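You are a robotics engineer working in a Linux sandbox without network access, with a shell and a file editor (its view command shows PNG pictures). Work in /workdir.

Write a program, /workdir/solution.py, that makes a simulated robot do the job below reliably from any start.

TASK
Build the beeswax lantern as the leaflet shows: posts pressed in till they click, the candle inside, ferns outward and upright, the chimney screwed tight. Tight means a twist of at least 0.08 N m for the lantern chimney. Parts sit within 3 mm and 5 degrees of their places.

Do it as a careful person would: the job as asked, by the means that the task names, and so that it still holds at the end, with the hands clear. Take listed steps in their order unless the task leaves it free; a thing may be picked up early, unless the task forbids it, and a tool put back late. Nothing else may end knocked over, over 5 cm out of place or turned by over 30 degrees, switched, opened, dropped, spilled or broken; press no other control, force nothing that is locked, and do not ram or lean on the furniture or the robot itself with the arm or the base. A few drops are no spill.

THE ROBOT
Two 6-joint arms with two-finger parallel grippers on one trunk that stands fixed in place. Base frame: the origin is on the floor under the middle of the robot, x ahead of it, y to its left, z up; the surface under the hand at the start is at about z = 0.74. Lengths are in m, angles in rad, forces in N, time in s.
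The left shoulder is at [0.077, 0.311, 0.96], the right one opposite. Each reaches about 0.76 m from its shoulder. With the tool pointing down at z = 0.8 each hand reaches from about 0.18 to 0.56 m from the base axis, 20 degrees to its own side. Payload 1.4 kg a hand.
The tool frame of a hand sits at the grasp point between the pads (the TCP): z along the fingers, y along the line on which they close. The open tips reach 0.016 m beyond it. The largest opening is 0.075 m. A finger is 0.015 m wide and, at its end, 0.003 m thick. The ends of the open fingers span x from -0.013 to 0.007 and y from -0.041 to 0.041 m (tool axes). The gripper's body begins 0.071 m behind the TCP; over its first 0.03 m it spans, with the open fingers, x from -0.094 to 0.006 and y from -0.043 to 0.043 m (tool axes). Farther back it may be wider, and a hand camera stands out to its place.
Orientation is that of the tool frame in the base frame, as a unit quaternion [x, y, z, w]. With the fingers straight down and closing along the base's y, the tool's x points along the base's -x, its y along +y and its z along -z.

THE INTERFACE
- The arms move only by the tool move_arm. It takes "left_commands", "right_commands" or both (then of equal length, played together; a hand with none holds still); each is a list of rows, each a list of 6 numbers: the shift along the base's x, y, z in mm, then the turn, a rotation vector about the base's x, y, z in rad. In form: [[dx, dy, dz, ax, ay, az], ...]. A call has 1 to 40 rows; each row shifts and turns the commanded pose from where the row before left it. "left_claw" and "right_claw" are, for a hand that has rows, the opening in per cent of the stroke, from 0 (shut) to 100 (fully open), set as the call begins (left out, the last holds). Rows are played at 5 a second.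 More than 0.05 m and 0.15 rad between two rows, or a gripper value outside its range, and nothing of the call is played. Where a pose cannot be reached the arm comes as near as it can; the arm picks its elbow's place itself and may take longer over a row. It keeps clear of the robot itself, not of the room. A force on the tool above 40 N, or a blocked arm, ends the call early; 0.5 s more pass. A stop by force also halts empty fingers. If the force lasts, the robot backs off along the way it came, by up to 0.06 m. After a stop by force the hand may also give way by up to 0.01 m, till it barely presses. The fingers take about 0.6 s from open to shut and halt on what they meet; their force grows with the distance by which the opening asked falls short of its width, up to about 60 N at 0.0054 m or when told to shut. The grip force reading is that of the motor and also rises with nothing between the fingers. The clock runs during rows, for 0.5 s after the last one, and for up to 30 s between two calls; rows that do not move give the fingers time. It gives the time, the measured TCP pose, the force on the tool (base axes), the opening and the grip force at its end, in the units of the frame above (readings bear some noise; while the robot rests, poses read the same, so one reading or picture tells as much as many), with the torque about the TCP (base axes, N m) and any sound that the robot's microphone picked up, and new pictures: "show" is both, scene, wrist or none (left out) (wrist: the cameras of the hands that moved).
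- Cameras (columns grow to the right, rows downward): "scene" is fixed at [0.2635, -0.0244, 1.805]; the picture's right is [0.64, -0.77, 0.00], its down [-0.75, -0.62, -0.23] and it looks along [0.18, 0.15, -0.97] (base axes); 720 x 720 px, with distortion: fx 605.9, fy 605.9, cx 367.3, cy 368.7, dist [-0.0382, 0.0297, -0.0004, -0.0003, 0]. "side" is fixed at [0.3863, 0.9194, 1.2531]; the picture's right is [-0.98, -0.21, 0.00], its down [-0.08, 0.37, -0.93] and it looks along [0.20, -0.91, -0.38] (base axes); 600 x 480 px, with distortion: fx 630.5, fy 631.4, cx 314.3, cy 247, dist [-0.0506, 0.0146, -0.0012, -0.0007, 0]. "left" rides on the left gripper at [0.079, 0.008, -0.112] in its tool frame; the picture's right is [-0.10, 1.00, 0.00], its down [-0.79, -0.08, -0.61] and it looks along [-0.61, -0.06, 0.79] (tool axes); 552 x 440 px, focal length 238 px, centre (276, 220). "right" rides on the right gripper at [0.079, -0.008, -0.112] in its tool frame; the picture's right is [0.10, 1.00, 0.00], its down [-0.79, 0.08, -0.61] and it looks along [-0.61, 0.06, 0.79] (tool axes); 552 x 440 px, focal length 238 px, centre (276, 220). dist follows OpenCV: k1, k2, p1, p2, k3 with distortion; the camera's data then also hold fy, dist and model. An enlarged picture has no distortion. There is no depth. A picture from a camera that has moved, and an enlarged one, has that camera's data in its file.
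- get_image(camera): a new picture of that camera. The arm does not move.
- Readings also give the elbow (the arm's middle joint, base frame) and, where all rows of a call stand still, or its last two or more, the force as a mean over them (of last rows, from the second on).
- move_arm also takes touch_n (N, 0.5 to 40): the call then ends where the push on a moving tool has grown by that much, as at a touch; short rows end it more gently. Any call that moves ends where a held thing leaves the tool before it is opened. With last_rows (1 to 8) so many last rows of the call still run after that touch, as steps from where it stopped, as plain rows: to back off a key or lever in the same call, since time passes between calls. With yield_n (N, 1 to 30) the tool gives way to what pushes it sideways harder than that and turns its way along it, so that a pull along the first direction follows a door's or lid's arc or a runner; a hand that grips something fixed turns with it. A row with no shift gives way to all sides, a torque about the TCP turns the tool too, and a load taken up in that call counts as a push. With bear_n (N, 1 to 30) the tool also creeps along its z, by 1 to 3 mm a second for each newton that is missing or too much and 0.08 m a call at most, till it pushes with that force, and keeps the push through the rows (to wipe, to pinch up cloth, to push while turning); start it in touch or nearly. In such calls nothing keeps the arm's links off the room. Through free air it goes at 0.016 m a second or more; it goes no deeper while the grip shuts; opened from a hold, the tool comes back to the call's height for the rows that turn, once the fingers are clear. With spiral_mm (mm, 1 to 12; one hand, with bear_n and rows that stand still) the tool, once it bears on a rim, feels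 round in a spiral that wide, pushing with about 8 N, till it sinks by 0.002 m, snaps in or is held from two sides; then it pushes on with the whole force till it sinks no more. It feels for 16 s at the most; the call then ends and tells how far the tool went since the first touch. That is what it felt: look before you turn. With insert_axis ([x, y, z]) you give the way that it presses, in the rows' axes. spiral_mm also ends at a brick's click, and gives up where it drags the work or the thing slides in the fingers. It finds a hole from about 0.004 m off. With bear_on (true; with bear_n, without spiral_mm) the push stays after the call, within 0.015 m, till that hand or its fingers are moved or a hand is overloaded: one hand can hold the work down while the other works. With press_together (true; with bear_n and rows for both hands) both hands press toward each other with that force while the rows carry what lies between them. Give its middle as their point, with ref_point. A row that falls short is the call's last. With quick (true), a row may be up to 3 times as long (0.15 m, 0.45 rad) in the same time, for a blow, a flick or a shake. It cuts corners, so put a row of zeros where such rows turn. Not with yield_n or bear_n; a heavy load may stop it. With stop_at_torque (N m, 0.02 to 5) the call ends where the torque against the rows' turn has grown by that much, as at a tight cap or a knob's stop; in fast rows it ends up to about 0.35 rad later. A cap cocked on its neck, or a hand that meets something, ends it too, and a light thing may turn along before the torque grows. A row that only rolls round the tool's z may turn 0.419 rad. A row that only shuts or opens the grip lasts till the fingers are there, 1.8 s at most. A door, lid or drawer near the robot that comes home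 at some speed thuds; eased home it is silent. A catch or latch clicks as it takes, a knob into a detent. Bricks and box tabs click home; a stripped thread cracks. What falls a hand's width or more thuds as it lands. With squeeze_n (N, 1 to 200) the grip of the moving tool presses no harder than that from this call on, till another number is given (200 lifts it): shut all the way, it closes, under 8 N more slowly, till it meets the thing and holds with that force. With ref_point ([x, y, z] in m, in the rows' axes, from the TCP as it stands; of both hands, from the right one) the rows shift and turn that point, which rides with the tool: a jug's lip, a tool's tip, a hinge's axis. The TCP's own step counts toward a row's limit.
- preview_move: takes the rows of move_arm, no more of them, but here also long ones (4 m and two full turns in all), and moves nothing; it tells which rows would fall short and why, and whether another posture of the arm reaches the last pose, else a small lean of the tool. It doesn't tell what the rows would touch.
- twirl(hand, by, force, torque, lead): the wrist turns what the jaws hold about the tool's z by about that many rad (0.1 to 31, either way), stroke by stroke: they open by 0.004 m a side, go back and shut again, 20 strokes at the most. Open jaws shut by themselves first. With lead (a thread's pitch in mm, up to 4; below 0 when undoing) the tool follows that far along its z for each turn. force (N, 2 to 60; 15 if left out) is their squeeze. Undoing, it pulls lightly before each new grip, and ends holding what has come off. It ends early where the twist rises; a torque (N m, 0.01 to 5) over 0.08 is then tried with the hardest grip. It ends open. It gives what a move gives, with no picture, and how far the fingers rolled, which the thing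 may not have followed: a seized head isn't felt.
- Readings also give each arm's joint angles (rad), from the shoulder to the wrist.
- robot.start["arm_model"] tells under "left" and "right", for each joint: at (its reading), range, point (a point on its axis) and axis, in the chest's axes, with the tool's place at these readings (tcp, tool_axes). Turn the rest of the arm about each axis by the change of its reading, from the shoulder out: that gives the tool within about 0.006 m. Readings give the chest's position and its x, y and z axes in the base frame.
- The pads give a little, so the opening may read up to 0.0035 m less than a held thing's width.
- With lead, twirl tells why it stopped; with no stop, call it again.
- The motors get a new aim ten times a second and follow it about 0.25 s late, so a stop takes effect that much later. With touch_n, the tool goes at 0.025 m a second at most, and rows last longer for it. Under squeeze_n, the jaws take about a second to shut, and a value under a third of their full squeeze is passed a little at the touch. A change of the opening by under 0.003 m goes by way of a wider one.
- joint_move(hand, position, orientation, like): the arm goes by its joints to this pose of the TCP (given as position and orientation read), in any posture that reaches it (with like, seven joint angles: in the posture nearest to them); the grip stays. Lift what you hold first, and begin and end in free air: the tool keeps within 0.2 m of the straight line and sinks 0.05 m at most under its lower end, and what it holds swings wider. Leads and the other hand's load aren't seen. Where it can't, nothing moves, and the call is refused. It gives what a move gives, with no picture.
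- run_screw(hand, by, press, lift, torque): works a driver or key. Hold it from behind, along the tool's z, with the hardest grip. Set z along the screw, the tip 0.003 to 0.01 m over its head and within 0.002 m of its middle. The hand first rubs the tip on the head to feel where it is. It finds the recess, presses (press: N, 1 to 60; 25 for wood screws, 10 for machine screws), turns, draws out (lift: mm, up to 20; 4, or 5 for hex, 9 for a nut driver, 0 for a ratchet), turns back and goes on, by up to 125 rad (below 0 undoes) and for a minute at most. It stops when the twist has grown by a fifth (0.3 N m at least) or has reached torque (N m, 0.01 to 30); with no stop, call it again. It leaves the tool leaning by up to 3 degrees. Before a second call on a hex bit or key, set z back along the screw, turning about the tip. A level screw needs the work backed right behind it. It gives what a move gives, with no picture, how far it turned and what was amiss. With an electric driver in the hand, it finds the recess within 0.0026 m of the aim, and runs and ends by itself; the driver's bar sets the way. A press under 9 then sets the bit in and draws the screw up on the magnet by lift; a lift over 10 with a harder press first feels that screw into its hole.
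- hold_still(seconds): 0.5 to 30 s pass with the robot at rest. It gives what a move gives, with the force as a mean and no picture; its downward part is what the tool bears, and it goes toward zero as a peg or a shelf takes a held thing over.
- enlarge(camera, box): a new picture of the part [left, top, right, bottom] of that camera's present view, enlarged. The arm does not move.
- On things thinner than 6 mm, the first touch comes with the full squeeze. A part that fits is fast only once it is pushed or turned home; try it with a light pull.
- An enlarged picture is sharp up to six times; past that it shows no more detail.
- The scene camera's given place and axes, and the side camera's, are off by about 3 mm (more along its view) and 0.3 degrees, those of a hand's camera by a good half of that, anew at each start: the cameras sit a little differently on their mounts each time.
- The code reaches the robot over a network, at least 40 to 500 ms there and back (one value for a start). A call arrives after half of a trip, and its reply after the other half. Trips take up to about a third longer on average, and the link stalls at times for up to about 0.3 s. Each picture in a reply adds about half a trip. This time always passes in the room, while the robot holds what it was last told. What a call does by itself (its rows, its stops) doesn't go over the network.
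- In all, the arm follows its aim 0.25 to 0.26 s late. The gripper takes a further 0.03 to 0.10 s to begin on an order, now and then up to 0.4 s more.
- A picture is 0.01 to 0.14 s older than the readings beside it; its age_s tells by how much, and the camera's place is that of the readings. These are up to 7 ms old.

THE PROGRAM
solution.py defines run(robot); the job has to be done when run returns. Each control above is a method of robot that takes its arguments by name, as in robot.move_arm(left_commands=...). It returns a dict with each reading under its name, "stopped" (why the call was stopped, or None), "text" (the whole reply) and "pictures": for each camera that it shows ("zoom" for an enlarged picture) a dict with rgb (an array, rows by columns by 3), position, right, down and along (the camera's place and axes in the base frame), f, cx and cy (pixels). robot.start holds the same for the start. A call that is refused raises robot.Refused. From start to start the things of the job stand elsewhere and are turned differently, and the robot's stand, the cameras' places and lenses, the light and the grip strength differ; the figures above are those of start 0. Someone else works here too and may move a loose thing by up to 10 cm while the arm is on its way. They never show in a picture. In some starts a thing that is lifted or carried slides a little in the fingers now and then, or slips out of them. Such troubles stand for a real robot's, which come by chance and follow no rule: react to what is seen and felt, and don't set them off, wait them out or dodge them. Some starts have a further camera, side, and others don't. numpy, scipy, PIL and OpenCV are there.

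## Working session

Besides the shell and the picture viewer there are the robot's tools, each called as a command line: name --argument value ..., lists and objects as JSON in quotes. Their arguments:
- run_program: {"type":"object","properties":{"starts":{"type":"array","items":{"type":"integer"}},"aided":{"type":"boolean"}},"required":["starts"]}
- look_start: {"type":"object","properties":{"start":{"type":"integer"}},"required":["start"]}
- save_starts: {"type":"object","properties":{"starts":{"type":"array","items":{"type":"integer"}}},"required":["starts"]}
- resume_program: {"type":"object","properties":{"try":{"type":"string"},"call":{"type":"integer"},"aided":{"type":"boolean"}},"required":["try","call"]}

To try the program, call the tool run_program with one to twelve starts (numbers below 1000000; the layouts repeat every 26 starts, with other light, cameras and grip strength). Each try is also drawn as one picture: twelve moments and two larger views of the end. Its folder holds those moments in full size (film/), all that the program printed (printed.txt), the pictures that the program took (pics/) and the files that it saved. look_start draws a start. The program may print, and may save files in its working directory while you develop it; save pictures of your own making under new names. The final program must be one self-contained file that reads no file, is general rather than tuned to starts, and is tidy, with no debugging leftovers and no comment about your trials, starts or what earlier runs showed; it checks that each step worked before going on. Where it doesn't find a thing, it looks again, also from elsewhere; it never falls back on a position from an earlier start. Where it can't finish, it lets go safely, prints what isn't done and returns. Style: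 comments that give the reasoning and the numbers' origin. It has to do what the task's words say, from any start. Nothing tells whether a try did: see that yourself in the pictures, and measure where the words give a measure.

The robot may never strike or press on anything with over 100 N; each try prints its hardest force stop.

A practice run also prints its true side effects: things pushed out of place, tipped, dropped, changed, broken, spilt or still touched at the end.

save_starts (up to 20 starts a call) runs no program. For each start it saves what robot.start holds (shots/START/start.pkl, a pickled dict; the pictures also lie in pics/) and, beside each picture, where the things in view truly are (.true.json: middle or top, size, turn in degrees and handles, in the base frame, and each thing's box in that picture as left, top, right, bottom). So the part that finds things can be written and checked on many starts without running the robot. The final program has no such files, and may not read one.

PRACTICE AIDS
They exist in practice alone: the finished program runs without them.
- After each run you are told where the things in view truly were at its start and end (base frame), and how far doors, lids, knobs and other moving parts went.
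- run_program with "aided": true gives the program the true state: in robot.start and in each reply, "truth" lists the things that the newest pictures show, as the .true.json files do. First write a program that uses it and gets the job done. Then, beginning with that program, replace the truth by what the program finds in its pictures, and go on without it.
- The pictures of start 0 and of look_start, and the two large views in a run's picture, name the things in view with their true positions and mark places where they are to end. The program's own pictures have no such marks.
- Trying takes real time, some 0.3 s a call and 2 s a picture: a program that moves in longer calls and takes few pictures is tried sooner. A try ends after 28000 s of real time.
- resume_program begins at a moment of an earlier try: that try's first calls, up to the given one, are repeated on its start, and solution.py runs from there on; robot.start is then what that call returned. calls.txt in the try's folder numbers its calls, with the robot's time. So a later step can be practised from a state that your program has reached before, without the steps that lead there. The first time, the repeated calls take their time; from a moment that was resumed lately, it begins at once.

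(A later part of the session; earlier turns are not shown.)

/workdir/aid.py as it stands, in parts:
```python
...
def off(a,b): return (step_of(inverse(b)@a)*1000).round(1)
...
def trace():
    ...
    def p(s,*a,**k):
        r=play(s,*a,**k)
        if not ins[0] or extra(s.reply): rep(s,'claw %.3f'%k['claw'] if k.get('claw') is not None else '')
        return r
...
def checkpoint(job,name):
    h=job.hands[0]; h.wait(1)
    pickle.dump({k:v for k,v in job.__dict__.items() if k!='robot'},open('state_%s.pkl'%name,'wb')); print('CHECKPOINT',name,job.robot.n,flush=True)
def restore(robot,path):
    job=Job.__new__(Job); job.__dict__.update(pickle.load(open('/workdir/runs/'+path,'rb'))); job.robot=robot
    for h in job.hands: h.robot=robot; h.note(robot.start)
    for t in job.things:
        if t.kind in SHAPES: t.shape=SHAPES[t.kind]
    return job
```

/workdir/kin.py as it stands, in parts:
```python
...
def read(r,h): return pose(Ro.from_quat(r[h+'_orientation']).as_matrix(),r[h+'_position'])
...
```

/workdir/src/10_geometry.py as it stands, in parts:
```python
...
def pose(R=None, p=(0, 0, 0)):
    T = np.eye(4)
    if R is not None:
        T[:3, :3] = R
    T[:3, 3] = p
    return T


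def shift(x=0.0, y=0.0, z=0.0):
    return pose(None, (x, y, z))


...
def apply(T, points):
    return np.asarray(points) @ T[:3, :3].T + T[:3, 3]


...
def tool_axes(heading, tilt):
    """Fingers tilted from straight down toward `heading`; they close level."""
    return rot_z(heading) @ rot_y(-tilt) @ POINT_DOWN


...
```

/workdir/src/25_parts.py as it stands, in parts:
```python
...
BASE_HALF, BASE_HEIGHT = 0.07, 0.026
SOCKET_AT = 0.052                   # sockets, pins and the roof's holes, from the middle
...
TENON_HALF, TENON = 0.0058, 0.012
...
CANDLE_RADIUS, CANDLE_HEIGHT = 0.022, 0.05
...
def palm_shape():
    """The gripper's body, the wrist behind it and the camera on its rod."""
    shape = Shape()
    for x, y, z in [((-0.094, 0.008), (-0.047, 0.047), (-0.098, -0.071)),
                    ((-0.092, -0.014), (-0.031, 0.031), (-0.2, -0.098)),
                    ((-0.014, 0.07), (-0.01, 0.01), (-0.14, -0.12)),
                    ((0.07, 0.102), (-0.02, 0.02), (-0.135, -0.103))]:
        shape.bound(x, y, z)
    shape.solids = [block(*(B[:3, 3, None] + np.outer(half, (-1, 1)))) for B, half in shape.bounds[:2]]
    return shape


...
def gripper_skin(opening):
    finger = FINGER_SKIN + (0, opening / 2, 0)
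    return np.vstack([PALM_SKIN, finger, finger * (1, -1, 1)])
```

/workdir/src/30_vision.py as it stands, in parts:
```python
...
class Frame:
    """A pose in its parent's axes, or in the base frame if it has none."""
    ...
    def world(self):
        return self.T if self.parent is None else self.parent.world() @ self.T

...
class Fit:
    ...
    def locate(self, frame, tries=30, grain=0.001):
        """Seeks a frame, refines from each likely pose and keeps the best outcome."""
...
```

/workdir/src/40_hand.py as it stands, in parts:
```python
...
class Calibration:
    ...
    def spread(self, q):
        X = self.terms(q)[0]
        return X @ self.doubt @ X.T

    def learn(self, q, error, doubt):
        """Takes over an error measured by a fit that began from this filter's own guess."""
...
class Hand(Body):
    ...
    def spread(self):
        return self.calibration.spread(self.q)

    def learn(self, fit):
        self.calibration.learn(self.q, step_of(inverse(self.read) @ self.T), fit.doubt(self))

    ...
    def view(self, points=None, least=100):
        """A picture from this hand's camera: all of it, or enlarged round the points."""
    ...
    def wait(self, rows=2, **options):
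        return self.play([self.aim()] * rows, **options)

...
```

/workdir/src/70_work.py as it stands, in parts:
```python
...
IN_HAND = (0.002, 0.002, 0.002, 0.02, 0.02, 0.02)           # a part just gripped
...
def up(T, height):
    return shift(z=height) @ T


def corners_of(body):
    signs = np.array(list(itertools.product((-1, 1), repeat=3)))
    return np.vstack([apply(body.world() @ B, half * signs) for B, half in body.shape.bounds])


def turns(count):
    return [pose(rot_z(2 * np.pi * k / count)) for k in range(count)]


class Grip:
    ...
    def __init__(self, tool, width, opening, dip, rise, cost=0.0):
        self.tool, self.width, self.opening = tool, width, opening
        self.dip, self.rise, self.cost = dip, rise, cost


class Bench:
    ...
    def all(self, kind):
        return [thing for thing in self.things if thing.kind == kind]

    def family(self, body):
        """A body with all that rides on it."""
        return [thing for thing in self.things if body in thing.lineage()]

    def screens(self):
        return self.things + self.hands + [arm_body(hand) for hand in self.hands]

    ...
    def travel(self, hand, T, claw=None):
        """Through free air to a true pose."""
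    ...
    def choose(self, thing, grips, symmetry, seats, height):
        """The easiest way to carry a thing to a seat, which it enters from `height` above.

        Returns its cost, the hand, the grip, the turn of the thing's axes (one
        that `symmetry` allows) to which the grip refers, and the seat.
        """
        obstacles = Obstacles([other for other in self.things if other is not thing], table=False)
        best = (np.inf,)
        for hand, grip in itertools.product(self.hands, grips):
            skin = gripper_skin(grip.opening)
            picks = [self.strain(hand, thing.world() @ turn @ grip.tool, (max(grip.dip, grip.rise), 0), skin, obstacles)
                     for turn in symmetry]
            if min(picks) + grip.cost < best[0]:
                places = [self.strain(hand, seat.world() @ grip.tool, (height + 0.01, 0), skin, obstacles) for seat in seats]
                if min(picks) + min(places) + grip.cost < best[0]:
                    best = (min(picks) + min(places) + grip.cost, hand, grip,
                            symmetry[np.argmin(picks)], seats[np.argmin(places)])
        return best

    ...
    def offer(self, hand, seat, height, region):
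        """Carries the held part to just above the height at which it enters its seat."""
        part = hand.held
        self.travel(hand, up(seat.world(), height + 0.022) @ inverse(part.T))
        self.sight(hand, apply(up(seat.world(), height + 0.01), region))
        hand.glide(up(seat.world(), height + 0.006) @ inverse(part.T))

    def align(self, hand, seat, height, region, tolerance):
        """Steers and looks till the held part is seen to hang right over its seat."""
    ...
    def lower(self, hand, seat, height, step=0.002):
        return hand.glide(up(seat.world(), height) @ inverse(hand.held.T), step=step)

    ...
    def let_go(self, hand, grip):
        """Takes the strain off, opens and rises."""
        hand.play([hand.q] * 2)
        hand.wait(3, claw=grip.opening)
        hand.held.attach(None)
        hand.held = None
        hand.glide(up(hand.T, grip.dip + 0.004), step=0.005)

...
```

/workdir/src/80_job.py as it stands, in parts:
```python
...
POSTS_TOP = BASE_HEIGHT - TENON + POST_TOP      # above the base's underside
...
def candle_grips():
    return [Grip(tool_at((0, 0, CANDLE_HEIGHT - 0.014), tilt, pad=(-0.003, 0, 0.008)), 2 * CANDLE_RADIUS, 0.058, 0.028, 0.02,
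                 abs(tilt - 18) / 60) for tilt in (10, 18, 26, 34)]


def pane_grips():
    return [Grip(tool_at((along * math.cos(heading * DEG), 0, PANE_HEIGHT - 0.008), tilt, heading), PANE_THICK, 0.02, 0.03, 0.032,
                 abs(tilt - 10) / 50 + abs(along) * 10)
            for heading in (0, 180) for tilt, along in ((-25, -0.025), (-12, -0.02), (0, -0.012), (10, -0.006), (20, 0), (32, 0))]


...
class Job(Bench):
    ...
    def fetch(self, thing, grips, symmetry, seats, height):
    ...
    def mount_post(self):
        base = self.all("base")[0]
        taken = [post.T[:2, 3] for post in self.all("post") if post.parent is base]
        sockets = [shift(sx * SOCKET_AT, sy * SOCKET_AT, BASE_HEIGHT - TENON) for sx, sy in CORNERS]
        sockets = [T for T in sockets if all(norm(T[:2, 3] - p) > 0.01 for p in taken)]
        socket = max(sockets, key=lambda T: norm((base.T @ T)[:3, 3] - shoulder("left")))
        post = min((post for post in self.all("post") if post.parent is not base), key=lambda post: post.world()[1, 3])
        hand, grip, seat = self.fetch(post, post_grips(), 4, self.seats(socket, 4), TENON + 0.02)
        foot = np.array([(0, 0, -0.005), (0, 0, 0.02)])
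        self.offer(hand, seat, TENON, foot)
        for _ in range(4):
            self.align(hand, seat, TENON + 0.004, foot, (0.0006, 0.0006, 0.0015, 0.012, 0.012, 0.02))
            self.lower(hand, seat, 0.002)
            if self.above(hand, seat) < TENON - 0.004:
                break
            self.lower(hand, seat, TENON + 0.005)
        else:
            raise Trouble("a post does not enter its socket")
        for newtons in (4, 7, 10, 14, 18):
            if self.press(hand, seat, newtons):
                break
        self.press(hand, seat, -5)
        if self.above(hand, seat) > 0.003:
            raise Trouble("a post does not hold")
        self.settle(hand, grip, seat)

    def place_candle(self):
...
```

```bash
cd /workdir && cut -c1-190 runs/013_start7/out.txt | sed -n '14,75p'; echo ...; grep -n "heard\|TROUBLE\|CHECK" runs/013_start7/out.txt | cut -c1-200; tail -62 runs/013_start7/out.txt | cut -c1-190
```

```text
  #12 r  [405.8 -49.  775.9] lag [ -1 -19  -7  16  -2   5] F [-1.5 -2.   4.2] w 0.0202 0.1 
  #13 r claw 0.050 [402.2 -50.7 777.1] lag [ -4 -21  -9  37  -4  20] F [-0.7  0.4  0.3] w 0.037 0.0 
  #14 r  [305.6 -36.5 777.6] lag [ -35  -18  -36 -137   94   -3] F [8.7 0.5 1.7] w 0.0372 0.0 
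  #15 r  [296.2 -44.1 776.8] lag [ -14  -28  -50 -205   39    0] F [7.6 5.5 2.7] w 0.0372 0.1 
  #16 r  [299.3 -41.1 778. ] lag [ -1  -2  -2 -13   3   1] F [-0.1  0.1  0.4] w 0.0372 0.0 
  #17 r claw 0.020 [298.  -42.2 777.9] lag [-1 -2 -2 -6  0  1] F [-0.7 -1.1  0. ] w 0.0206 0.0 
  #18 r  [297.2 -43.1 827. ] lag [ 2 15  3  2 -3  0] F [-0.9  0.  -1.1] w 0.0206 0.1 
  fit 3 locate base 0.69/406 | base [-2.0, 0.8, 0.0, -0.0, -0.3, -2.0] hand [0.6, -0.0, 1.2, 0.6, -0.6, -0.3]
> mount_post() #20
  > fetch(post,.,4,.,0.032) #20
    > choose(post,.,.,.,0.032) #20
      = (0.0672,left,grip(tilt 13),[0 0 0],.)
    > take(left,post,grip(tilt 13)) #20
      > reach_for(left,post,grip(tilt 13)) #20
        > travel(right,[ 170 -520 1020]) #20
          #21 r  [ 168.9 -519.4 1020.3] lag [ 2  5 11 -6  0  2] F [-0.3  0.  -0.5] w 0.0206 0.0 
        > travel(left,[341 145 934]) #21
          #22 l claw 0.032 [339.6 145.8 932.2] lag [-1 -8 -1  4 -2 -7] F [-1.2 -0.2  1. ] w 0.0326 0.1 
        > look(left,post) #22
          fit 4 locate post holder 0.89/93 post 0.83/702 | hand [-1.1, -1.5, -1.4, 15.8, -10.3, -4.4] post [0.8, -0.0, -0.3, 0.7, -4.9, 5.7]
        #25 l  [348.1 144.6 899.3] lag [ -2 -12  -3   6 -10  -6] F [ 1.  -0.4  0.6] w 0.0326 0.1 
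        > look(left,post) #25
          fit 5 locate post holder 0.91/92 post 0.82/711 | hand [0.0, 0.2, -0.0, -0.6, -0.8, 0.3] post [0.6, -0.1, -0.3, 0.0, -2.6, -2.0]
        steer True 2 [-0.2  0.9  0.8  2.2 -2.1 -4.3]
        #30 l  [348.  143.2 856.1] lag [ -3 -16  -1   5  -3   2] F [0.3 0.4 0.9] w 0.0326 0.1 
      #31 l claw 0.000 [347.8 142.7 855.5] lag [ -1 -14  -1   4  -2   2] F [0.3 1.1 2.5] w 0.0172 58.9 
      #32 l  [345.7 144.7 881.9] lag [ 0  8 14 -5  3 -3] F [ 1.1 -0.2 -2. ] w 0.0172 58.9 
    = (left,grip(tilt 13),.)
  > offer(left,.,0.012,.) #32
    > travel(left,[ 322 -108  896]) #32
      #33 l  [ 319.2 -104.9  897.4] lag [ -4 -26  26  -2  -6  -2] F [-2.   3.2 -0.6] w 0.0172 59.2 
    > sight(left,.) #33
      fit 6 locate post 0.86/188 | post [-1.0, -1.2, -0.7, -7.6, 19.3, 25.5]
      fit 7 locate base 0.76/128 | hand [1.2, 2.8, 3.5, -6.7, 3.7, 2.8] base [0.8, 0.2, 0.0, -0.6, 0.2, 0.1]
    #36 l  [ 319.1 -107.3  880.3] lag [-1  3 11 -1 -3  6] F [ 1.5 -3.7  0.8] w 0.0172 58.9 
  > align(left,.,0.016,.,(0.0006,0.0006,0.0015,0.012,0.012,0.02)) #36
    steer True 1 [-0.3 -0.3 -0.5  1.7 -2.8 -8.5]
    > sight(left,.) #37
      fit 8 locate post 0.90/189 | post [0.1, 0.1, -0.2, 1.6, 2.7, 1.1]
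      fit 9 locate base 0.80/126 | hand [0.3, 0.1, 0.1, -0.8, -3.0, -0.3] base [0.3, 0.0, 0.0, -0.6, 0.1, -1.2]
    off [ 0.3  0.1 15.8  2.6 -6.  -5.4]
  > lower(left,.,0.002) #39
    #40 l  [ 320.2 -108.5  871.3] lag [  4 -20 -13  17   5  -5] F [-0.4 -0.3  3.1] w 0.0172 58.6 
    = True
    off [ 0.1 -0.3  8.3 -1.1 -3.9 -1.2]
  > lower(left,.,0.017) #40
    #41 l  [ 319.3 -106.9  875.4] lag [  4 -14  29 -19   3  -2] F [-2.2  2.1 -1.1] w 0.0172 59.0 
    = True
    off [-2.6  0.9 12.3  1.6  6.  -0.5]
  > align(left,.,0.016,.,(0.0006,0.0006,0.0015,0.012,0.012,0.02)) #41
    steer True 2 [ -0.4  -0.1  -1.   -2.   -2.  -11.8]
    > sight(left,.) #43
      fit 10 locate post 0.88/189 | post [0.1, 0.1, -0.2, 1.5, -0.1, -0.3]
      fit 11 locate base 0.80/124 | hand [0.2, -0.0, 0.4, -0.1, -1.4, -0.3] base [0.0, 0.0, 0.1, -0.2, 0.1, -0.6]
    off [  0.2  -0.2  15.   -2.   -5.6 -11. ]
  > lower(left,.,0.002) #45
    #46 l  [ 320.8 -108.2  865.8] lag [  3 -21  11  -9  -2  -9] F [ 1.3 -0.4  1. ] w 0.0172 59.1 
    = True
    off [ 0.7  0.3  2.6 -0.1 -6.5 -4.4]
  > press(left,.,4) #46
    #47 l  [ 320.7 -108.4  860.9] lag [  2 -29   7 -24   3  -1] F [ 1.8 -2.2  4.2] w 0.0172 59.3 ['heard: snap']
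    = True
...
74:    #47 l  [ 320.7 -108.4  860.9] lag [  2 -29   7 -24   3  -1] F [ 1.8 -2.2  4.2] w 0.0172 59.3 ['heard: snap']
149:    #110 l  [375.4 -19.7 860.2] lag [ -2 -38 -10 -24   0  -1] F [ 0.1 -1.3  5.9] w 0.0172 58.9 ['heard: snap']
206:    #153 l  [231.5 -55.7 864. ] lag [  0 -20  -5 -20   2  -2] F [ 0.8 -2.   3.2] w 0.0171 59.3 ['heard: snap']
273:    #201 l  [286.4  34.4 860.1] lag [  0 -15  -8 -14   1   1] F [ 0.  -1.1  4.2] w 0.017 59.0 ['heard: snap']
286:CHECKPOINT posts 206
291:    !! TROUBLE the candle is out of reach
292:  !! TROUBLE the candle is out of reach
        steer True 2 [ -0.2   0.1  -0.1  -1.7 -14.9  -2.8]
        #166 l  [385.9 282.2 852.1] lag [  0  -9   7 -11  -4   3] F [0.  0.1 0.6] w 0.0323 0.0 
        steer True 2 [ -0.   -0.1   0.3  -2.  -11.3   2.8]
      #169 l claw 0.000 [387.1 282.1 855.8] lag [-1 17  2 -9 -1  1] F [ 2.  -0.2 -0.2] w 0.017 59.0 
      #170 l  [386.1 282.  879.8] lag [  5  12  21 -22   6   5] F [ 0.8 -0.1 -1.2] w 0.017 58.8 
    = (left,grip(tilt 13),.)
  > offer(left,.,0.012,.) #170
    > travel(left,[286  33 896]) #170
      #171 l  [284.7  32.3 894.4] lag [  0 -10   1  -2  -8  -2] F [-0.9  1.3  0.1] w 0.017 58.8 
    > sight(left,.) #171
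      fit 36 locate post 0.88/195 | post [0.6, 0.4, -1.2, 4.0, -3.3, 11.0]
      fit 37 locate base 0.83/199 post 0.64/259 | hand [0.3, -0.3, -0.2, -1.4, 1.7, 0.8] base [-0.4, 0.5, -0.0, 0.4, -0.9, -1.2]
    #174 l  [284.8  33.  879.5] lag [  8 -13   6  -5   5  12] F [-0.6 -1.1  1.3] w 0.017 58.9 
  > align(left,.,0.016,.,(0.0006,0.0006,0.0015,0.012,0.012,0.02)) #174
    steer False 10 [ -0.1  -0.1  -2.   -0.1  -9.5 -10.7]
    > sight(left,.) #184
      fit 38 locate post 0.93/194 | post [-0.9, 0.1, 1.6, 1.6, 19.6, 2.3]
      fit 39 locate base 0.84/184 post 0.64/239 | hand [0.1, 0.2, 0.4, -1.5, 0.9, 0.2] base [0.3, 0.0, 0.0, 0.2, -0.5, -0.6]
    steer True 6 [-0.4  0.1 -0.4  0.1  3.   3.3]
    > sight(left,.) #192
      fit 40 locate post 0.92/192 | post [-0.0, 0.0, 0.0, 0.8, 1.5, -3.7]
      fit 41 locate base 0.82/189 post 0.64/255 | hand [0.0, -0.1, -0.0, 0.1, 0.7, 0.1] base [-0.2, 0.1, 0.0, 0.6, 0.0, 0.8]
    off [-0.2 -0.3 15.8  0.1  3.4 -1.6]
  > lower(left,.,0.002) #194
    #195 l  [285.9  34.2 870.1] lag [  0 -21 -19  28  -4  -2] F [0.  0.6 5.5] w 0.017 59.2 
    = True
    off [-0.1  0.1  8.3 -0.1  0.2  3. ]
  > lower(left,.,0.017) #195
    #196 l  [284.8  35.4 875. ] lag [  4  14  17 -15   5   6] F [ 0.   0.4 -2.2] w 0.017 59.3 
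    = True
    off [-2.   0.6 13.2  0.9  3.9  2. ]
  > align(left,.,0.016,.,(0.0006,0.0006,0.0015,0.012,0.012,0.02)) #196
    steer True 1 [-0.4 -0.4  0.5 -4.2 -5.   1.7]
    > sight(left,.) #197
      fit 42 locate post 0.89/191 | post [-0.0, -0.0, 0.1, -0.6, 0.1, 1.4]
      fit 43 locate base 0.81/190 post 0.64/258 | hand [-0.0, 0.1, -0.2, -0.2, 0.5, -0.2] base [0.2, 0.1, -0.0, 0.5, -0.1, -2.0]
    off [-0.2 -0.3 16.8 -5.1 -5.7  5.5]
  > lower(left,.,0.002) #199
    #200 l  [286.2  34.  861.6] lag [-4 -8  0 -4 -6  5] F [ 0.  -0.4  0.7] w 0.017 58.6 
    = True
    off [ 0.   0.1 -0.1 -1.9  0.5  2.2]
  > press(left,.,4) #200
    #201 l  [286.4  34.4 860.1] lag [  0 -15  -8 -14   1   1] F [ 0.  -1.1  4.2] w 0.017 59.0 ['heard: snap']
    = True
    off [ 0.1  0.6 -1.6 -0.1 -0.2  2.7]
  > press(left,.,-5) #201
    #202 l  [286.4  33.5 860.8] lag [ 2 20 20  1  2  2] F [ 0.6  0.9 -3.4] w 0.017 59.2 
    = False
    off [ 1.  -0.1 -0.9 -0.5 -4.3  0.8]
  > settle(left,grip(tilt 13),.) #202
    > let_go(left,grip(tilt 13)) #202
      #203 l  [286.   34.  860.1] lag [0 2 0 2 0 0] F [ 1.  -0.4  0.4] w 0.017 58.8 
      #204 l claw 0.032 [286.   34.  860.1] lag [0 2 0 2 0 0] F [0.2 1.1 0.5] w 0.0323 0.1 
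      #205 l  [285.2  35.1 903.3] lag [  2  17  16 -13   0   2] F [-0.3 -0.3 -1.1] w 0.0323 0.0 
#206 l  [285.2  35.1 903.3] lag [  2  17  16 -13   0   2] F [ 0.  -0.5 -2.4] w 0.0323 0.0 
CHECKPOINT posts 206
> place_candle() #206
  > fetch(candle,.,24,.,0.1) #206
    > choose(candle,.,.,.,0.1) #206
      = (inf)
    !! TROUBLE the candle is out of reach
  !! TROUBLE the candle is out of reach
```

```bash
cd /workdir && python3 - <<'E'
def edit(f,*pairs):
    s=open(f).read()
    for a,b in pairs:
        assert a in s,(f,a)
        s=s.replace(a,b)
    open(f,'w').write(s)
edit('src/25_parts.py',("(-0.047, 0.047)","(-0.044, 0.044)"))
edit('src/70_work.py',("""        self.dip, self.rise, self.cost = dip, rise, cost
""","""        self.dip, self.rise, self.cost = dip, rise, cost
        self.release = min(opening, width + 0.009)
"""),("""            skin = gripper_skin(grip.opening)
            picks""","""            skin = gripper_skin(grip.opening)
            picks"""),("""                places = [""","""                skin = gripper_skin(grip.release)
                places = ["""),("""        hand.wait(3, claw=grip.opening)
        hand.held.attach""","""        hand.wait(3, claw=grip.release)
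        hand.held.attach"""))
edit('src/80_job.py',("CANDLE_HEIGHT - 0.014), tilt, pad=(-0.003, 0, 0.008)), 2 * CANDLE_RADIUS, 0.058, 0.028","CANDLE_HEIGHT - 0.006), tilt, pad=(-0.003, 0, 0.008)), 2 * CANDLE_RADIUS, 0.058, 0.02"),
("< TENON - 0.004","< TENON - 0.003"))
E
cat > ed.py <<'E'
def edit(f,*pairs):
    s=open(f).read()
    for a,b in pairs:
        assert s.count(a)==1,(f,a,s.count(a))
        s=s.replace(a,b)
    open(f,'w').write(s)
E
cat > solution.py <<'E'
import sys; sys.path.insert(0,'/workdir')
from aid import *
trace()
def run(robot):
    r=Log(robot); j=restore(r,'013_start7/state_posts.pkl'); L,R=j.hands
    j.place_candle()
    checkpoint(j,'candle')
    base=j.all('base')[0]; rack=j.all('pane holder')[0]
    pane=min(j.all('pane'),key=lambda p:p.world()[0,3]); P=pane.world()
    j.travel(R,pose(tool_axes(0,20*DEG),P[:3,3]+(-0.07,0,0.11)),claw=0.075); R.view(); R.view(corners_of(pane))
    seats=[Frame(t@shift(0,-SOCKET_AT,BASE_HEIGHT),base) for t in turns(4)]
    for s in seats: print(s.world()[:3,3],j.choose(pane,pane_grips(),turns(1),[s],0.112)[:3])
    h,g,seat=j.fetch(pane,pane_grips(),1,seats,0.112)
    H=POSTS_TOP-BASE_HEIGHT
    edge=np.array([(-0.06,0,-0.005),(0.06,0,0.005)])
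    j.offer(h,seat,H,edge)
    checkpoint(j,'pane')
    S=up(seat.world(),H); c=S[:3,3]
    j.travel(L,pose(tool_axes(-60*DEG,45*DEG),c+(-0.03,0.075,0.03)),claw=0.075)
    def spy(tag):
        v=[L.view(),L.view(apply(S,edge),140)]
        f=Fit(v,j.family(base)+[pane],j.screens(),{L:L.spread(),pane:IN_HAND}).locate(L); print(tag,'spy',off(pane.world(),S)); L.learn(f); pane.T=f.expected[1]
    spy('first')
    j.align(h,seat,H+0.002,edge,(0.0005,0.0003,0.001,0.01,0.008,0.005)); spy('aligned')
    j.lower(h,seat,H-0.006,0.001); spy('lowered')
E
```

```text
(no output)
```

resume_program --try "013_start7" --call 206

```text
start 7: the program ran to its end; ended at 485 s after 119 calls; force stops 0; side effects: ln pane0 is still touched; picture: runs/014_start7/film.png
truly, at the start (base frame, m): lantern base middle [0.407, -0.05, 0.753], turned -140.0 degrees; votive candle middle [0.489, -0.485, 0.765], turned 82.0 degrees; beeswax pane middle [0.415, -0.369, 0.8], turned -92.0 degrees; beeswax pane middle [0.455, -0.37, 0.8], turned -92.0 degrees; beeswax pane middle [0.495, -0.372, 0.8], turned -92.0 degrees; beeswax pane middle [0.535, -0.374, 0.8], turned -92.0 degrees; lantern roof middle [0.585, 0.275, 0.755], turned -83.0 degrees; lantern post middle [0.386, 0.283, 0.814], turned -105.0 degrees; lantern post middle [0.374, 0.237, 0.814], turned -105.0 degrees; lantern post middle [0.361, 0.19, 0.814], turned -105.0 degrees; lantern post middle [0.349, 0.144, 0.814], turned -105.0 degrees; lantern chimney middle [0.394, -0.198, 0.762], turned 166.0 degrees; post holder middle [0.367, 0.213, 0.75], turned -105.0 degrees; pane holder middle [0.475, -0.371, 0.753], turned -92.0 degrees; roof rest middle [0.515, 0.231, 0.746], turned -58.0 degrees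; leaflet middle [0.686, -0.08, 0.873], turned -99.0 degrees
truly, at the end (base frame, m): lantern base middle [0.305, -0.038, 0.753], turned -121.0 degrees; votive candle middle [0.305, -0.037, 0.785], turned 148.0 degrees; beeswax pane middle [0.35, -0.062, 0.908], turned 58.0 degrees; beeswax pane middle [0.455, -0.37, 0.8], turned -92.0 degrees; beeswax pane middle [0.495, -0.372, 0.8], turned -92.0 degrees; beeswax pane middle [0.535, -0.374, 0.8], turned -92.0 degrees; lantern roof middle [0.585, 0.275, 0.755], turned -83.0 degrees; lantern post middle [0.288, 0.034, 0.82], turned -122.0 degrees; lantern post middle [0.234, -0.055, 0.82], turned -122.0 degrees; lantern post middle [0.377, -0.021, 0.82], turned -122.0 degrees; lantern post middle [0.322, -0.109, 0.82], turned -123.0 degrees; lantern chimney middle [0.394, -0.198, 0.762], turned 166.0 degrees; post holder middle [0.365, 0.214, 0.75], turned -105.0 degrees; roof rest middle [0.515, 0.231, 0.746], turned -58.0 degrees; leaflet middle [0.686, -0.08, 0.873], turned -99.0 degrees; pane holder middle [0.475, -0.371, 0.753], turned -92.0 degrees
```

```bash
cd /workdir && d=$(ls -d runs/014*); echo $d; cut -c1-190 $d/out.txt; ls $d/pics | grep png | tr '\n' ' '
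```

```text
runs/014_start7
> place_candle() #0
  > fetch(candle,.,24,.,0.1) #0
    > choose(candle,.,.,.,0.1) #0
      = (0.5286,right,grip(tilt 18),[0 0 0],.)
    > take(right,candle,grip(tilt 18)) #0
      > reach_for(right,candle,grip(tilt 18)) #0
        > travel(left,[ 170  520 1020]) #0
          #1 l  [ 168.4  518.7 1021. ] lag [-3 -1  1  4 -2 -2] F [1.7 1.5 1.6] w 0.0321 0.1 
        > travel(right,[ 473 -483  844]) #1
          #2 r claw 0.058 [ 470.8 -480.2  844.4] lag [  1 -20  18   4   9   8] F [-2.6  2.4 -0.2] w 0.0584 0.0 
        > look(right,candle) #2
          fit 1 locate candle 0.93/176 | hand [-0.2, 0.9, -0.5, -3.9, 7.7, 3.1] candle [0.0, 0.1, -0.0, -0.6, -1.8, -0.0]
        #5 r  [ 484.3 -484.8  812.1] lag [  2 -14   4   3   5   5] F [-0.7  1.7  0.9] w 0.0584 0.0 
        > look(right,candle) #5
          fit 2 locate candle 0.91/176 | hand [0.0, 0.2, 0.1, -0.4, 1.4, 0.4] candle [0.1, -0.2, 0.0, -0.2, -0.6, -0.0]
        steer True 1 [-0.8 -0.1 -0.7  1.6 -3.2  1.8]
        #9 r  [ 482.2 -483.3  790. ] lag [  1 -11  -3   9   3   2] F [-1.6  0.5  0.3] w 0.0584 0.1 
        steer True 1 [-0.4  0.2  0.5 -0.4 -3.3 -2.2]
      #11 r claw 0.000 [ 484.3 -484.1  790.3] lag [ 0 -6 -2  7  1  1] F [-0.4  1.1  0.6] w 0.0431 59.2 
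      #12 r  [ 481.5 -483.   803.4] lag [-2 28  2  2  0 -1] F [-0.1 -0.3 -2.4] w 0.0427 59.1 
    = (right,grip(tilt 18),.)
  > offer(right,.,0.076,.) #12
    > travel(right,[302 -42 908]) #12
      #13 r  [300.2 -43.1 905.7] lag [ 0 -5 -4 10 -2  1] F [0.7 0.2 0.7] w 0.0427 58.8 
    > sight(right,.) #13
      fit 3 locate candle 0.76/112 | candle [0.2, -0.7, 0.3, -12.5, 35.6, -0.5]
      fit 4 locate base 0.78/85 post 0.83/563 | hand [-0.1, -0.8, -0.4, 3.3, 1.0, -3.4] base [-0.1, -0.4, -0.0, -0.7, 0.3, -2.6]
    #16 r  [298.9 -45.5 889.7] lag [ 4 13  0  8  6  5] F [ 1.6  1.6 -1. ] w 0.0427 58.4 
  > lower(right,.,0.014,0.005) #16
    #17 r  [298.9 -45.  821.4] lag [-2 -3 -8 13  5  1] F [-0.1 -0.2 -0.4] w 0.0427 59.3 
    = True
    off [-2.9  1.2 11.4  2.5 14.3  4.2]
  > align(right,.,0.01,.,(0.0006,0.0006,0.0015,0.015,0.015,0.05)) #17
    steer True 3 [ 0.   0.1  0.8 -7.5  2.3 25.9]
    > sight(right,.) #20
      fit 5 locate candle 0.72/115 | candle [-0.3, -0.1, 0.3, -0.6, -0.8, -0.2]
      fit 6 locate base 0.70/103 post 0.74/284 | hand [0.6, -0.4, 0.3, 1.3, 0.1, -0.2] base [-0.3, -0.4, 0.0, -0.4, -0.1, 1.3]
    steer True 3 [-0.2  0.4  0.2 -3.4 -0.2  7.2]
    > sight(right,.) #25
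      fit 7 locate candle 0.68/115 | candle [-0.1, -0.0, 0.1, 0.5, -0.7, -0.2]
      fit 8 locate base 0.72/104 post 0.73/285 | hand [-0.2, -0.0, -0.3, 0.1, -0.2, -0.2] base [0.1, -0.0, -0.1, -0.2, -0.1, -0.3]
    off [ 0.5  0.1 11.  -3.6 -0.1  6.9]
  > lower(right,.,-0.001) #27
    #28 r  [300.2 -43.7 811.7] lag [  1 -16 -15  28   4  -8] F [-1.  -1.   4.4] w 0.0427 59.0 
    = True
    off [-1.4  0.4  2.2  1.6  8.   3.8]
  > press(right,.,3) #28
    #29 r  [299.9 -43.9 810.6] lag [  2 -17  -8  -3  -1  -6] F [-1.1 -1.   2.4] w 0.0427 58.5 
    = False
    off [-1.5  0.3  1.2 -2.4  3.7  6.3]
  > settle(right,grip(tilt 18),.) #29
    > let_go(right,grip(tilt 18)) #29
      #30 r  [300.3 -43.6 810.7] lag [ 0  0  0 -2  0 -2] F [-0.5  0.4  0.8] w 0.0427 59.4 
      #31 r claw 0.053 [298.1 -43.2 811.5] lag [  0  -3   0   5 -13  -2] F [-0.2 -1.4  2.2] w 0.0505 0.0 
      #32 r  [297.  -43.4 833.1] lag [  3  15  10 -10  -7  -1] F [ 0.  -0.5 -1.1] w 0.0527 0.0 
  #33 r  [295.7 -44.4 881.1] lag [ 0 10 14 -9 -4  4] F [-0.1  0.2 -1. ] w 0.0527 0.0 
#34 l  [ 168.1  518.  1020.7] lag [-3 -5  6  2 -2 -2] F [1.1 0.3 0.5] w 0.0321 0.2 
CHECKPOINT candle 34
> travel(right,[ 345 -369  856]) #34
  #35 r claw 0.075 [ 344.5 -370.4  856.1] lag [ -1 -13  -4   4  -3   1] F [ 0.4 -0.1  1.2] w 0.0749 0.1 
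> choose(pane,.,.,.,0.112) #37
  = (0.2029,right,grip(tilt 10),[0 0 0],.)
[ 0.26   -0.0111  0.7659] (np.float64(0.2028698383971926), <lib.Hand object at 0x7f61c4000a50>, <lib.Grip object at 0x7f61c42657f0>)
> choose(pane,.,.,.,0.112) #37
  = (0.3562,right,grip(tilt 10),[0 0 0],.)
[ 0.2777 -0.0824  0.7661] (np.float64(0.35617788651500754), <lib.Hand object at 0x7f61c4000a50>, <lib.Grip object at 0x7f61c40272f0>)
> choose(pane,.,.,.,0.112) #37
  = (0.1904,right,grip(tilt 10),[0 0 0],.)
[ 0.3491 -0.0647  0.7661] (np.float64(0.19035015197998617), <lib.Hand object at 0x7f61c4000a50>, <lib.Grip object at 0x7f61c3fcfe50>)
> choose(pane,.,.,.,0.112) #37
  = (1.0893,right,grip(tilt 20),[0 0 0],.)
[0.3314 0.0067 0.7659] (np.float64(1.0893028547024355), <lib.Hand object at 0x7f61c4000a50>, <lib.Grip object at 0x7f61c3fcf650>)
> fetch(pane,.,1,.,0.112) #37
  > choose(pane,.,.,.,0.112) #37
    = (0.1904,right,grip(tilt 10),[0 0 0],.)
  > take(right,pane,grip(tilt 10)) #37
    > reach_for(right,pane,grip(tilt 10)) #37
      > travel(right,[ 415 -357  910]) #37
        #38 r claw 0.020 [ 415.4 -356.5  910.5] lag [ -1 -14  -1   0  -1  -3] F [ 0.4 -0.7  0.8] w 0.0199 0.1 
      > look(right,pane) #38
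        fit 9 locate pane holder 0.61/108 pane 0.81/695 | hand [1.4, 2.8, -2.1, -7.2, 2.3, 3.4] pane holder [0.3, -0.4, -0.0, -0.9, -0.5, 3.6] pane [-0.2, -0.0, 0.0, 7.9, -0.2, -1.2]
      #41 r  [ 415.1 -362.   876.1] lag [  8 -10  -8   5   6  12] F [-0.9  0.3  0.4] w 0.0199 0.1 
      > look(right,pane) #41
        fit 10 locate pane holder 0.69/103 pane 0.72/647 | hand [0.5, -0.0, 0.1, -1.6, -0.2, -0.2] pane holder [0.4, -0.1, 0.0, -0.9, 0.2, -2.0] pane [-0.1, 0.1, 0.0, 3.3, 1.4, 3.8]
      steer True 1 [-0.5 -0.   0.2  1.8 -3.7 -1.4]
      #45 r  [ 413.6 -363.2  845.2] lag [  3 -10  -3   1   5  -4] F [-1.3  0.1  1.1] w 0.0199 0.0 
    #46 r claw 0.000 [ 414.3 -363.4  845.2] lag [  3 -10  -3  -1   5   1] F [-0.1  0.   2.1] w 0.0037 58.8 
    #47 r  [ 412.1 -361.4  875.5] lag [ 3  7 17 -8  4  5] F [ 0.7 -0.2 -1.7] w 0.0037 59.4 
  = (right,grip(tilt 10),.)
> offer(right,.,0.11,.) #47
  > travel(right,[346 -69 997]) #47
    #49 r  [345.3 -68.4 996.8] lag [ 0 10 -3  1  0  2] F [3.2 2.1 1.9] w 0.0037 59.1 
  > sight(right,.) #49
    fit 11 locate pane 0.75/154 | pane [0.3, -0.6, 2.3, 4.1, -8.2, -0.6]
    fit 12 locate base 0.79/181 candle 0.81/136 post 0.81/571 | hand [-0.0, 0.2, 0.4, 1.0, 0.8, -1.3] base [0.0, 0.1, 0.0, -0.4, 0.3, -5.3]
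  #52 r  [344.6 -67.5 979.5] lag [ -1  13 -11   7  -6  -1] F [2.3 0.8 1.3] w 0.0037 58.9 
#53 l  [ 167.9  517.6 1020.2] lag [-3 -5  8  2 -2 -3] F [1.1 0.5 0.8] w 0.0321 0.1 
CHECKPOINT pane 53
> travel(left,[319  10 906]) #53
  #54 l claw 0.075 [318.    9.6 901.5] lag [-2  2 -4  1  2  3] F [0.4 1.2 1.1] w 0.0749 0.0 
fit 13 locate base 0.78/65 candle 0.11/18 post 0.71/511 pane 0.74/125 | hand [-0.2, -0.7, -0.9, -2.6, -2.1, 1.0] pane [-0.4, -1.5, -2.5, 3.6, 3.4, -5.0]
first spy [ 0.8 -0.4  4.2  5.5  1.8 -5. ]
> align(right,.,0.112,.,(0.0005,0.0003,0.001,0.01,0.008,0.005)) #56
  steer True 8 [ 0.2 -0.2  0.9  4.9  5.7 -3.5]
  > sight(right,.) #64
    fit 14 locate pane 0.78/156 | pane [-0.8, -0.1, 3.5, 2.7, -10.8, -0.0]
    fit 15 locate base 0.84/186 candle 0.72/136 post 0.82/461 | hand [-0.2, 0.2, -0.2, 0.2, -0.1, 0.4] base [0.3, 0.3, -0.0, -0.4, 0.2, 1.2]
  steer False 10 [ 0.5  0.5  3.7 10.4  3.   4.2]
  > sight(right,.) #76
    fit 16 locate pane 0.84/156 | pane [-3.6, -0.0, 4.7, 4.4, 4.9, 3.2]
    fit 17 locate base 0.83/186 candle 0.72/136 post 0.80/471 | hand [0.1, -0.3, -0.7, 0.4, -0.7, 0.2] base [-0.2, -0.6, -0.1, -0.1, -0.7, 2.1]
  steer False 10 [-0.3 -0.8  7.8 -6.5 -7.4 -1.3]
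  > sight(right,.) #88
    fit 18 locate pane 0.89/143 | pane [1.3, 0.4, 4.9, 9.7, -32.4, -2.2]
    fit 19 locate base 0.84/184 candle 0.70/136 post 0.77/365 | hand [0.6, -0.1, -0.5, 0.1, 1.9, -0.3] base [-1.0, -0.2, -0.0, -0.0, 0.3, 1.0]
  steer False 10 [-5.6  1.2 -0.1  5.5 20.   0.5]
  > sight(right,.) #100
    fit 20 locate pane 0.89/138 | pane [-0.3, -0.5, 2.9, -5.9, -16.4, 2.5]
    fit 21 locate base 0.80/180 candle 0.92/136 post 0.75/384 | hand [-0.1, -0.1, 1.0, 0.7, 2.1, -0.4] base [0.1, -0.2, 0.1, 0.1, 1.0, -2.3]
  steer False 10 [-5.1  0.2 -0.4  0.5 13.4 -0.2]
  > sight(right,.) #112
    fit 22 locate pane 0.92/132 | pane [-0.4, -0.0, 3.3, 2.6, -10.2, -1.1]
    fit 23 locate base 0.77/181 candle 0.92/136 post 0.77/350 | hand [0.3, -0.1, 0.2, 0.6, 2.4, -0.3] base [-0.7, -0.2, 0.0, -0.3, 1.5, -0.8]
  off [ -5.6  -0.4 114.7   2.3   7.4  -0.6]
fit 24 locate base 0.63/66 candle 1.00/19 post 0.69/510 pane 0.03/125 | hand [0.4, -0.5, -0.4, -0.4, 0.4, 0.4] pane [-0.7, 0.9, -0.8, -0.3, -2.3, -4.6]
aligned spy [-4.7  1.5  3.9  2.6  2.9 -4. ]
> lower(right,.,0.104,0.001) #116
  #117 r  [345.6 -64.6 952.9] lag [ -7 -16 -18  42   8  -9] F [-1.4 -2.   2.8] w 0.0037 59.3 
  = True
  off [ -8.2  -0.7 109.7  -0.9  21.5   0.6]
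fit 25 locate base 0.60/69 candle 1.00/20 post 0.67/484 pane 0.04/124 | hand [0.6, 0.1, -0.2, -0.6, 0.4, 0.2] pane [0.7, 0.1, -0.7, -1.6, -7.2, -5.5]
lowered spy [-6.   0.3 -1.2 -1.9 12.  -3.7]
244_right.png 245_zoom.png 247_right.png 248_zoom.png 256_right.png 257_zoom.png 263_right.png 264_zoom.png 268_right.png 269_zoom.png 280_right.png 281_zoom.png 283_right.png 284_zoom.png 286_right.png 287_zoom.png 295_right.png 296_zoom.png 300_left.png 301_zoom.png 311_right.png 312_zoom.png 323_right.png 324_zoom.png 336_right.png 337_zoom.png 348_right.png 349_zoom.png 361_right.png 362_zoom.png 363_left.png 364_zoom.png 366_left.png 367_zoom.png 
```

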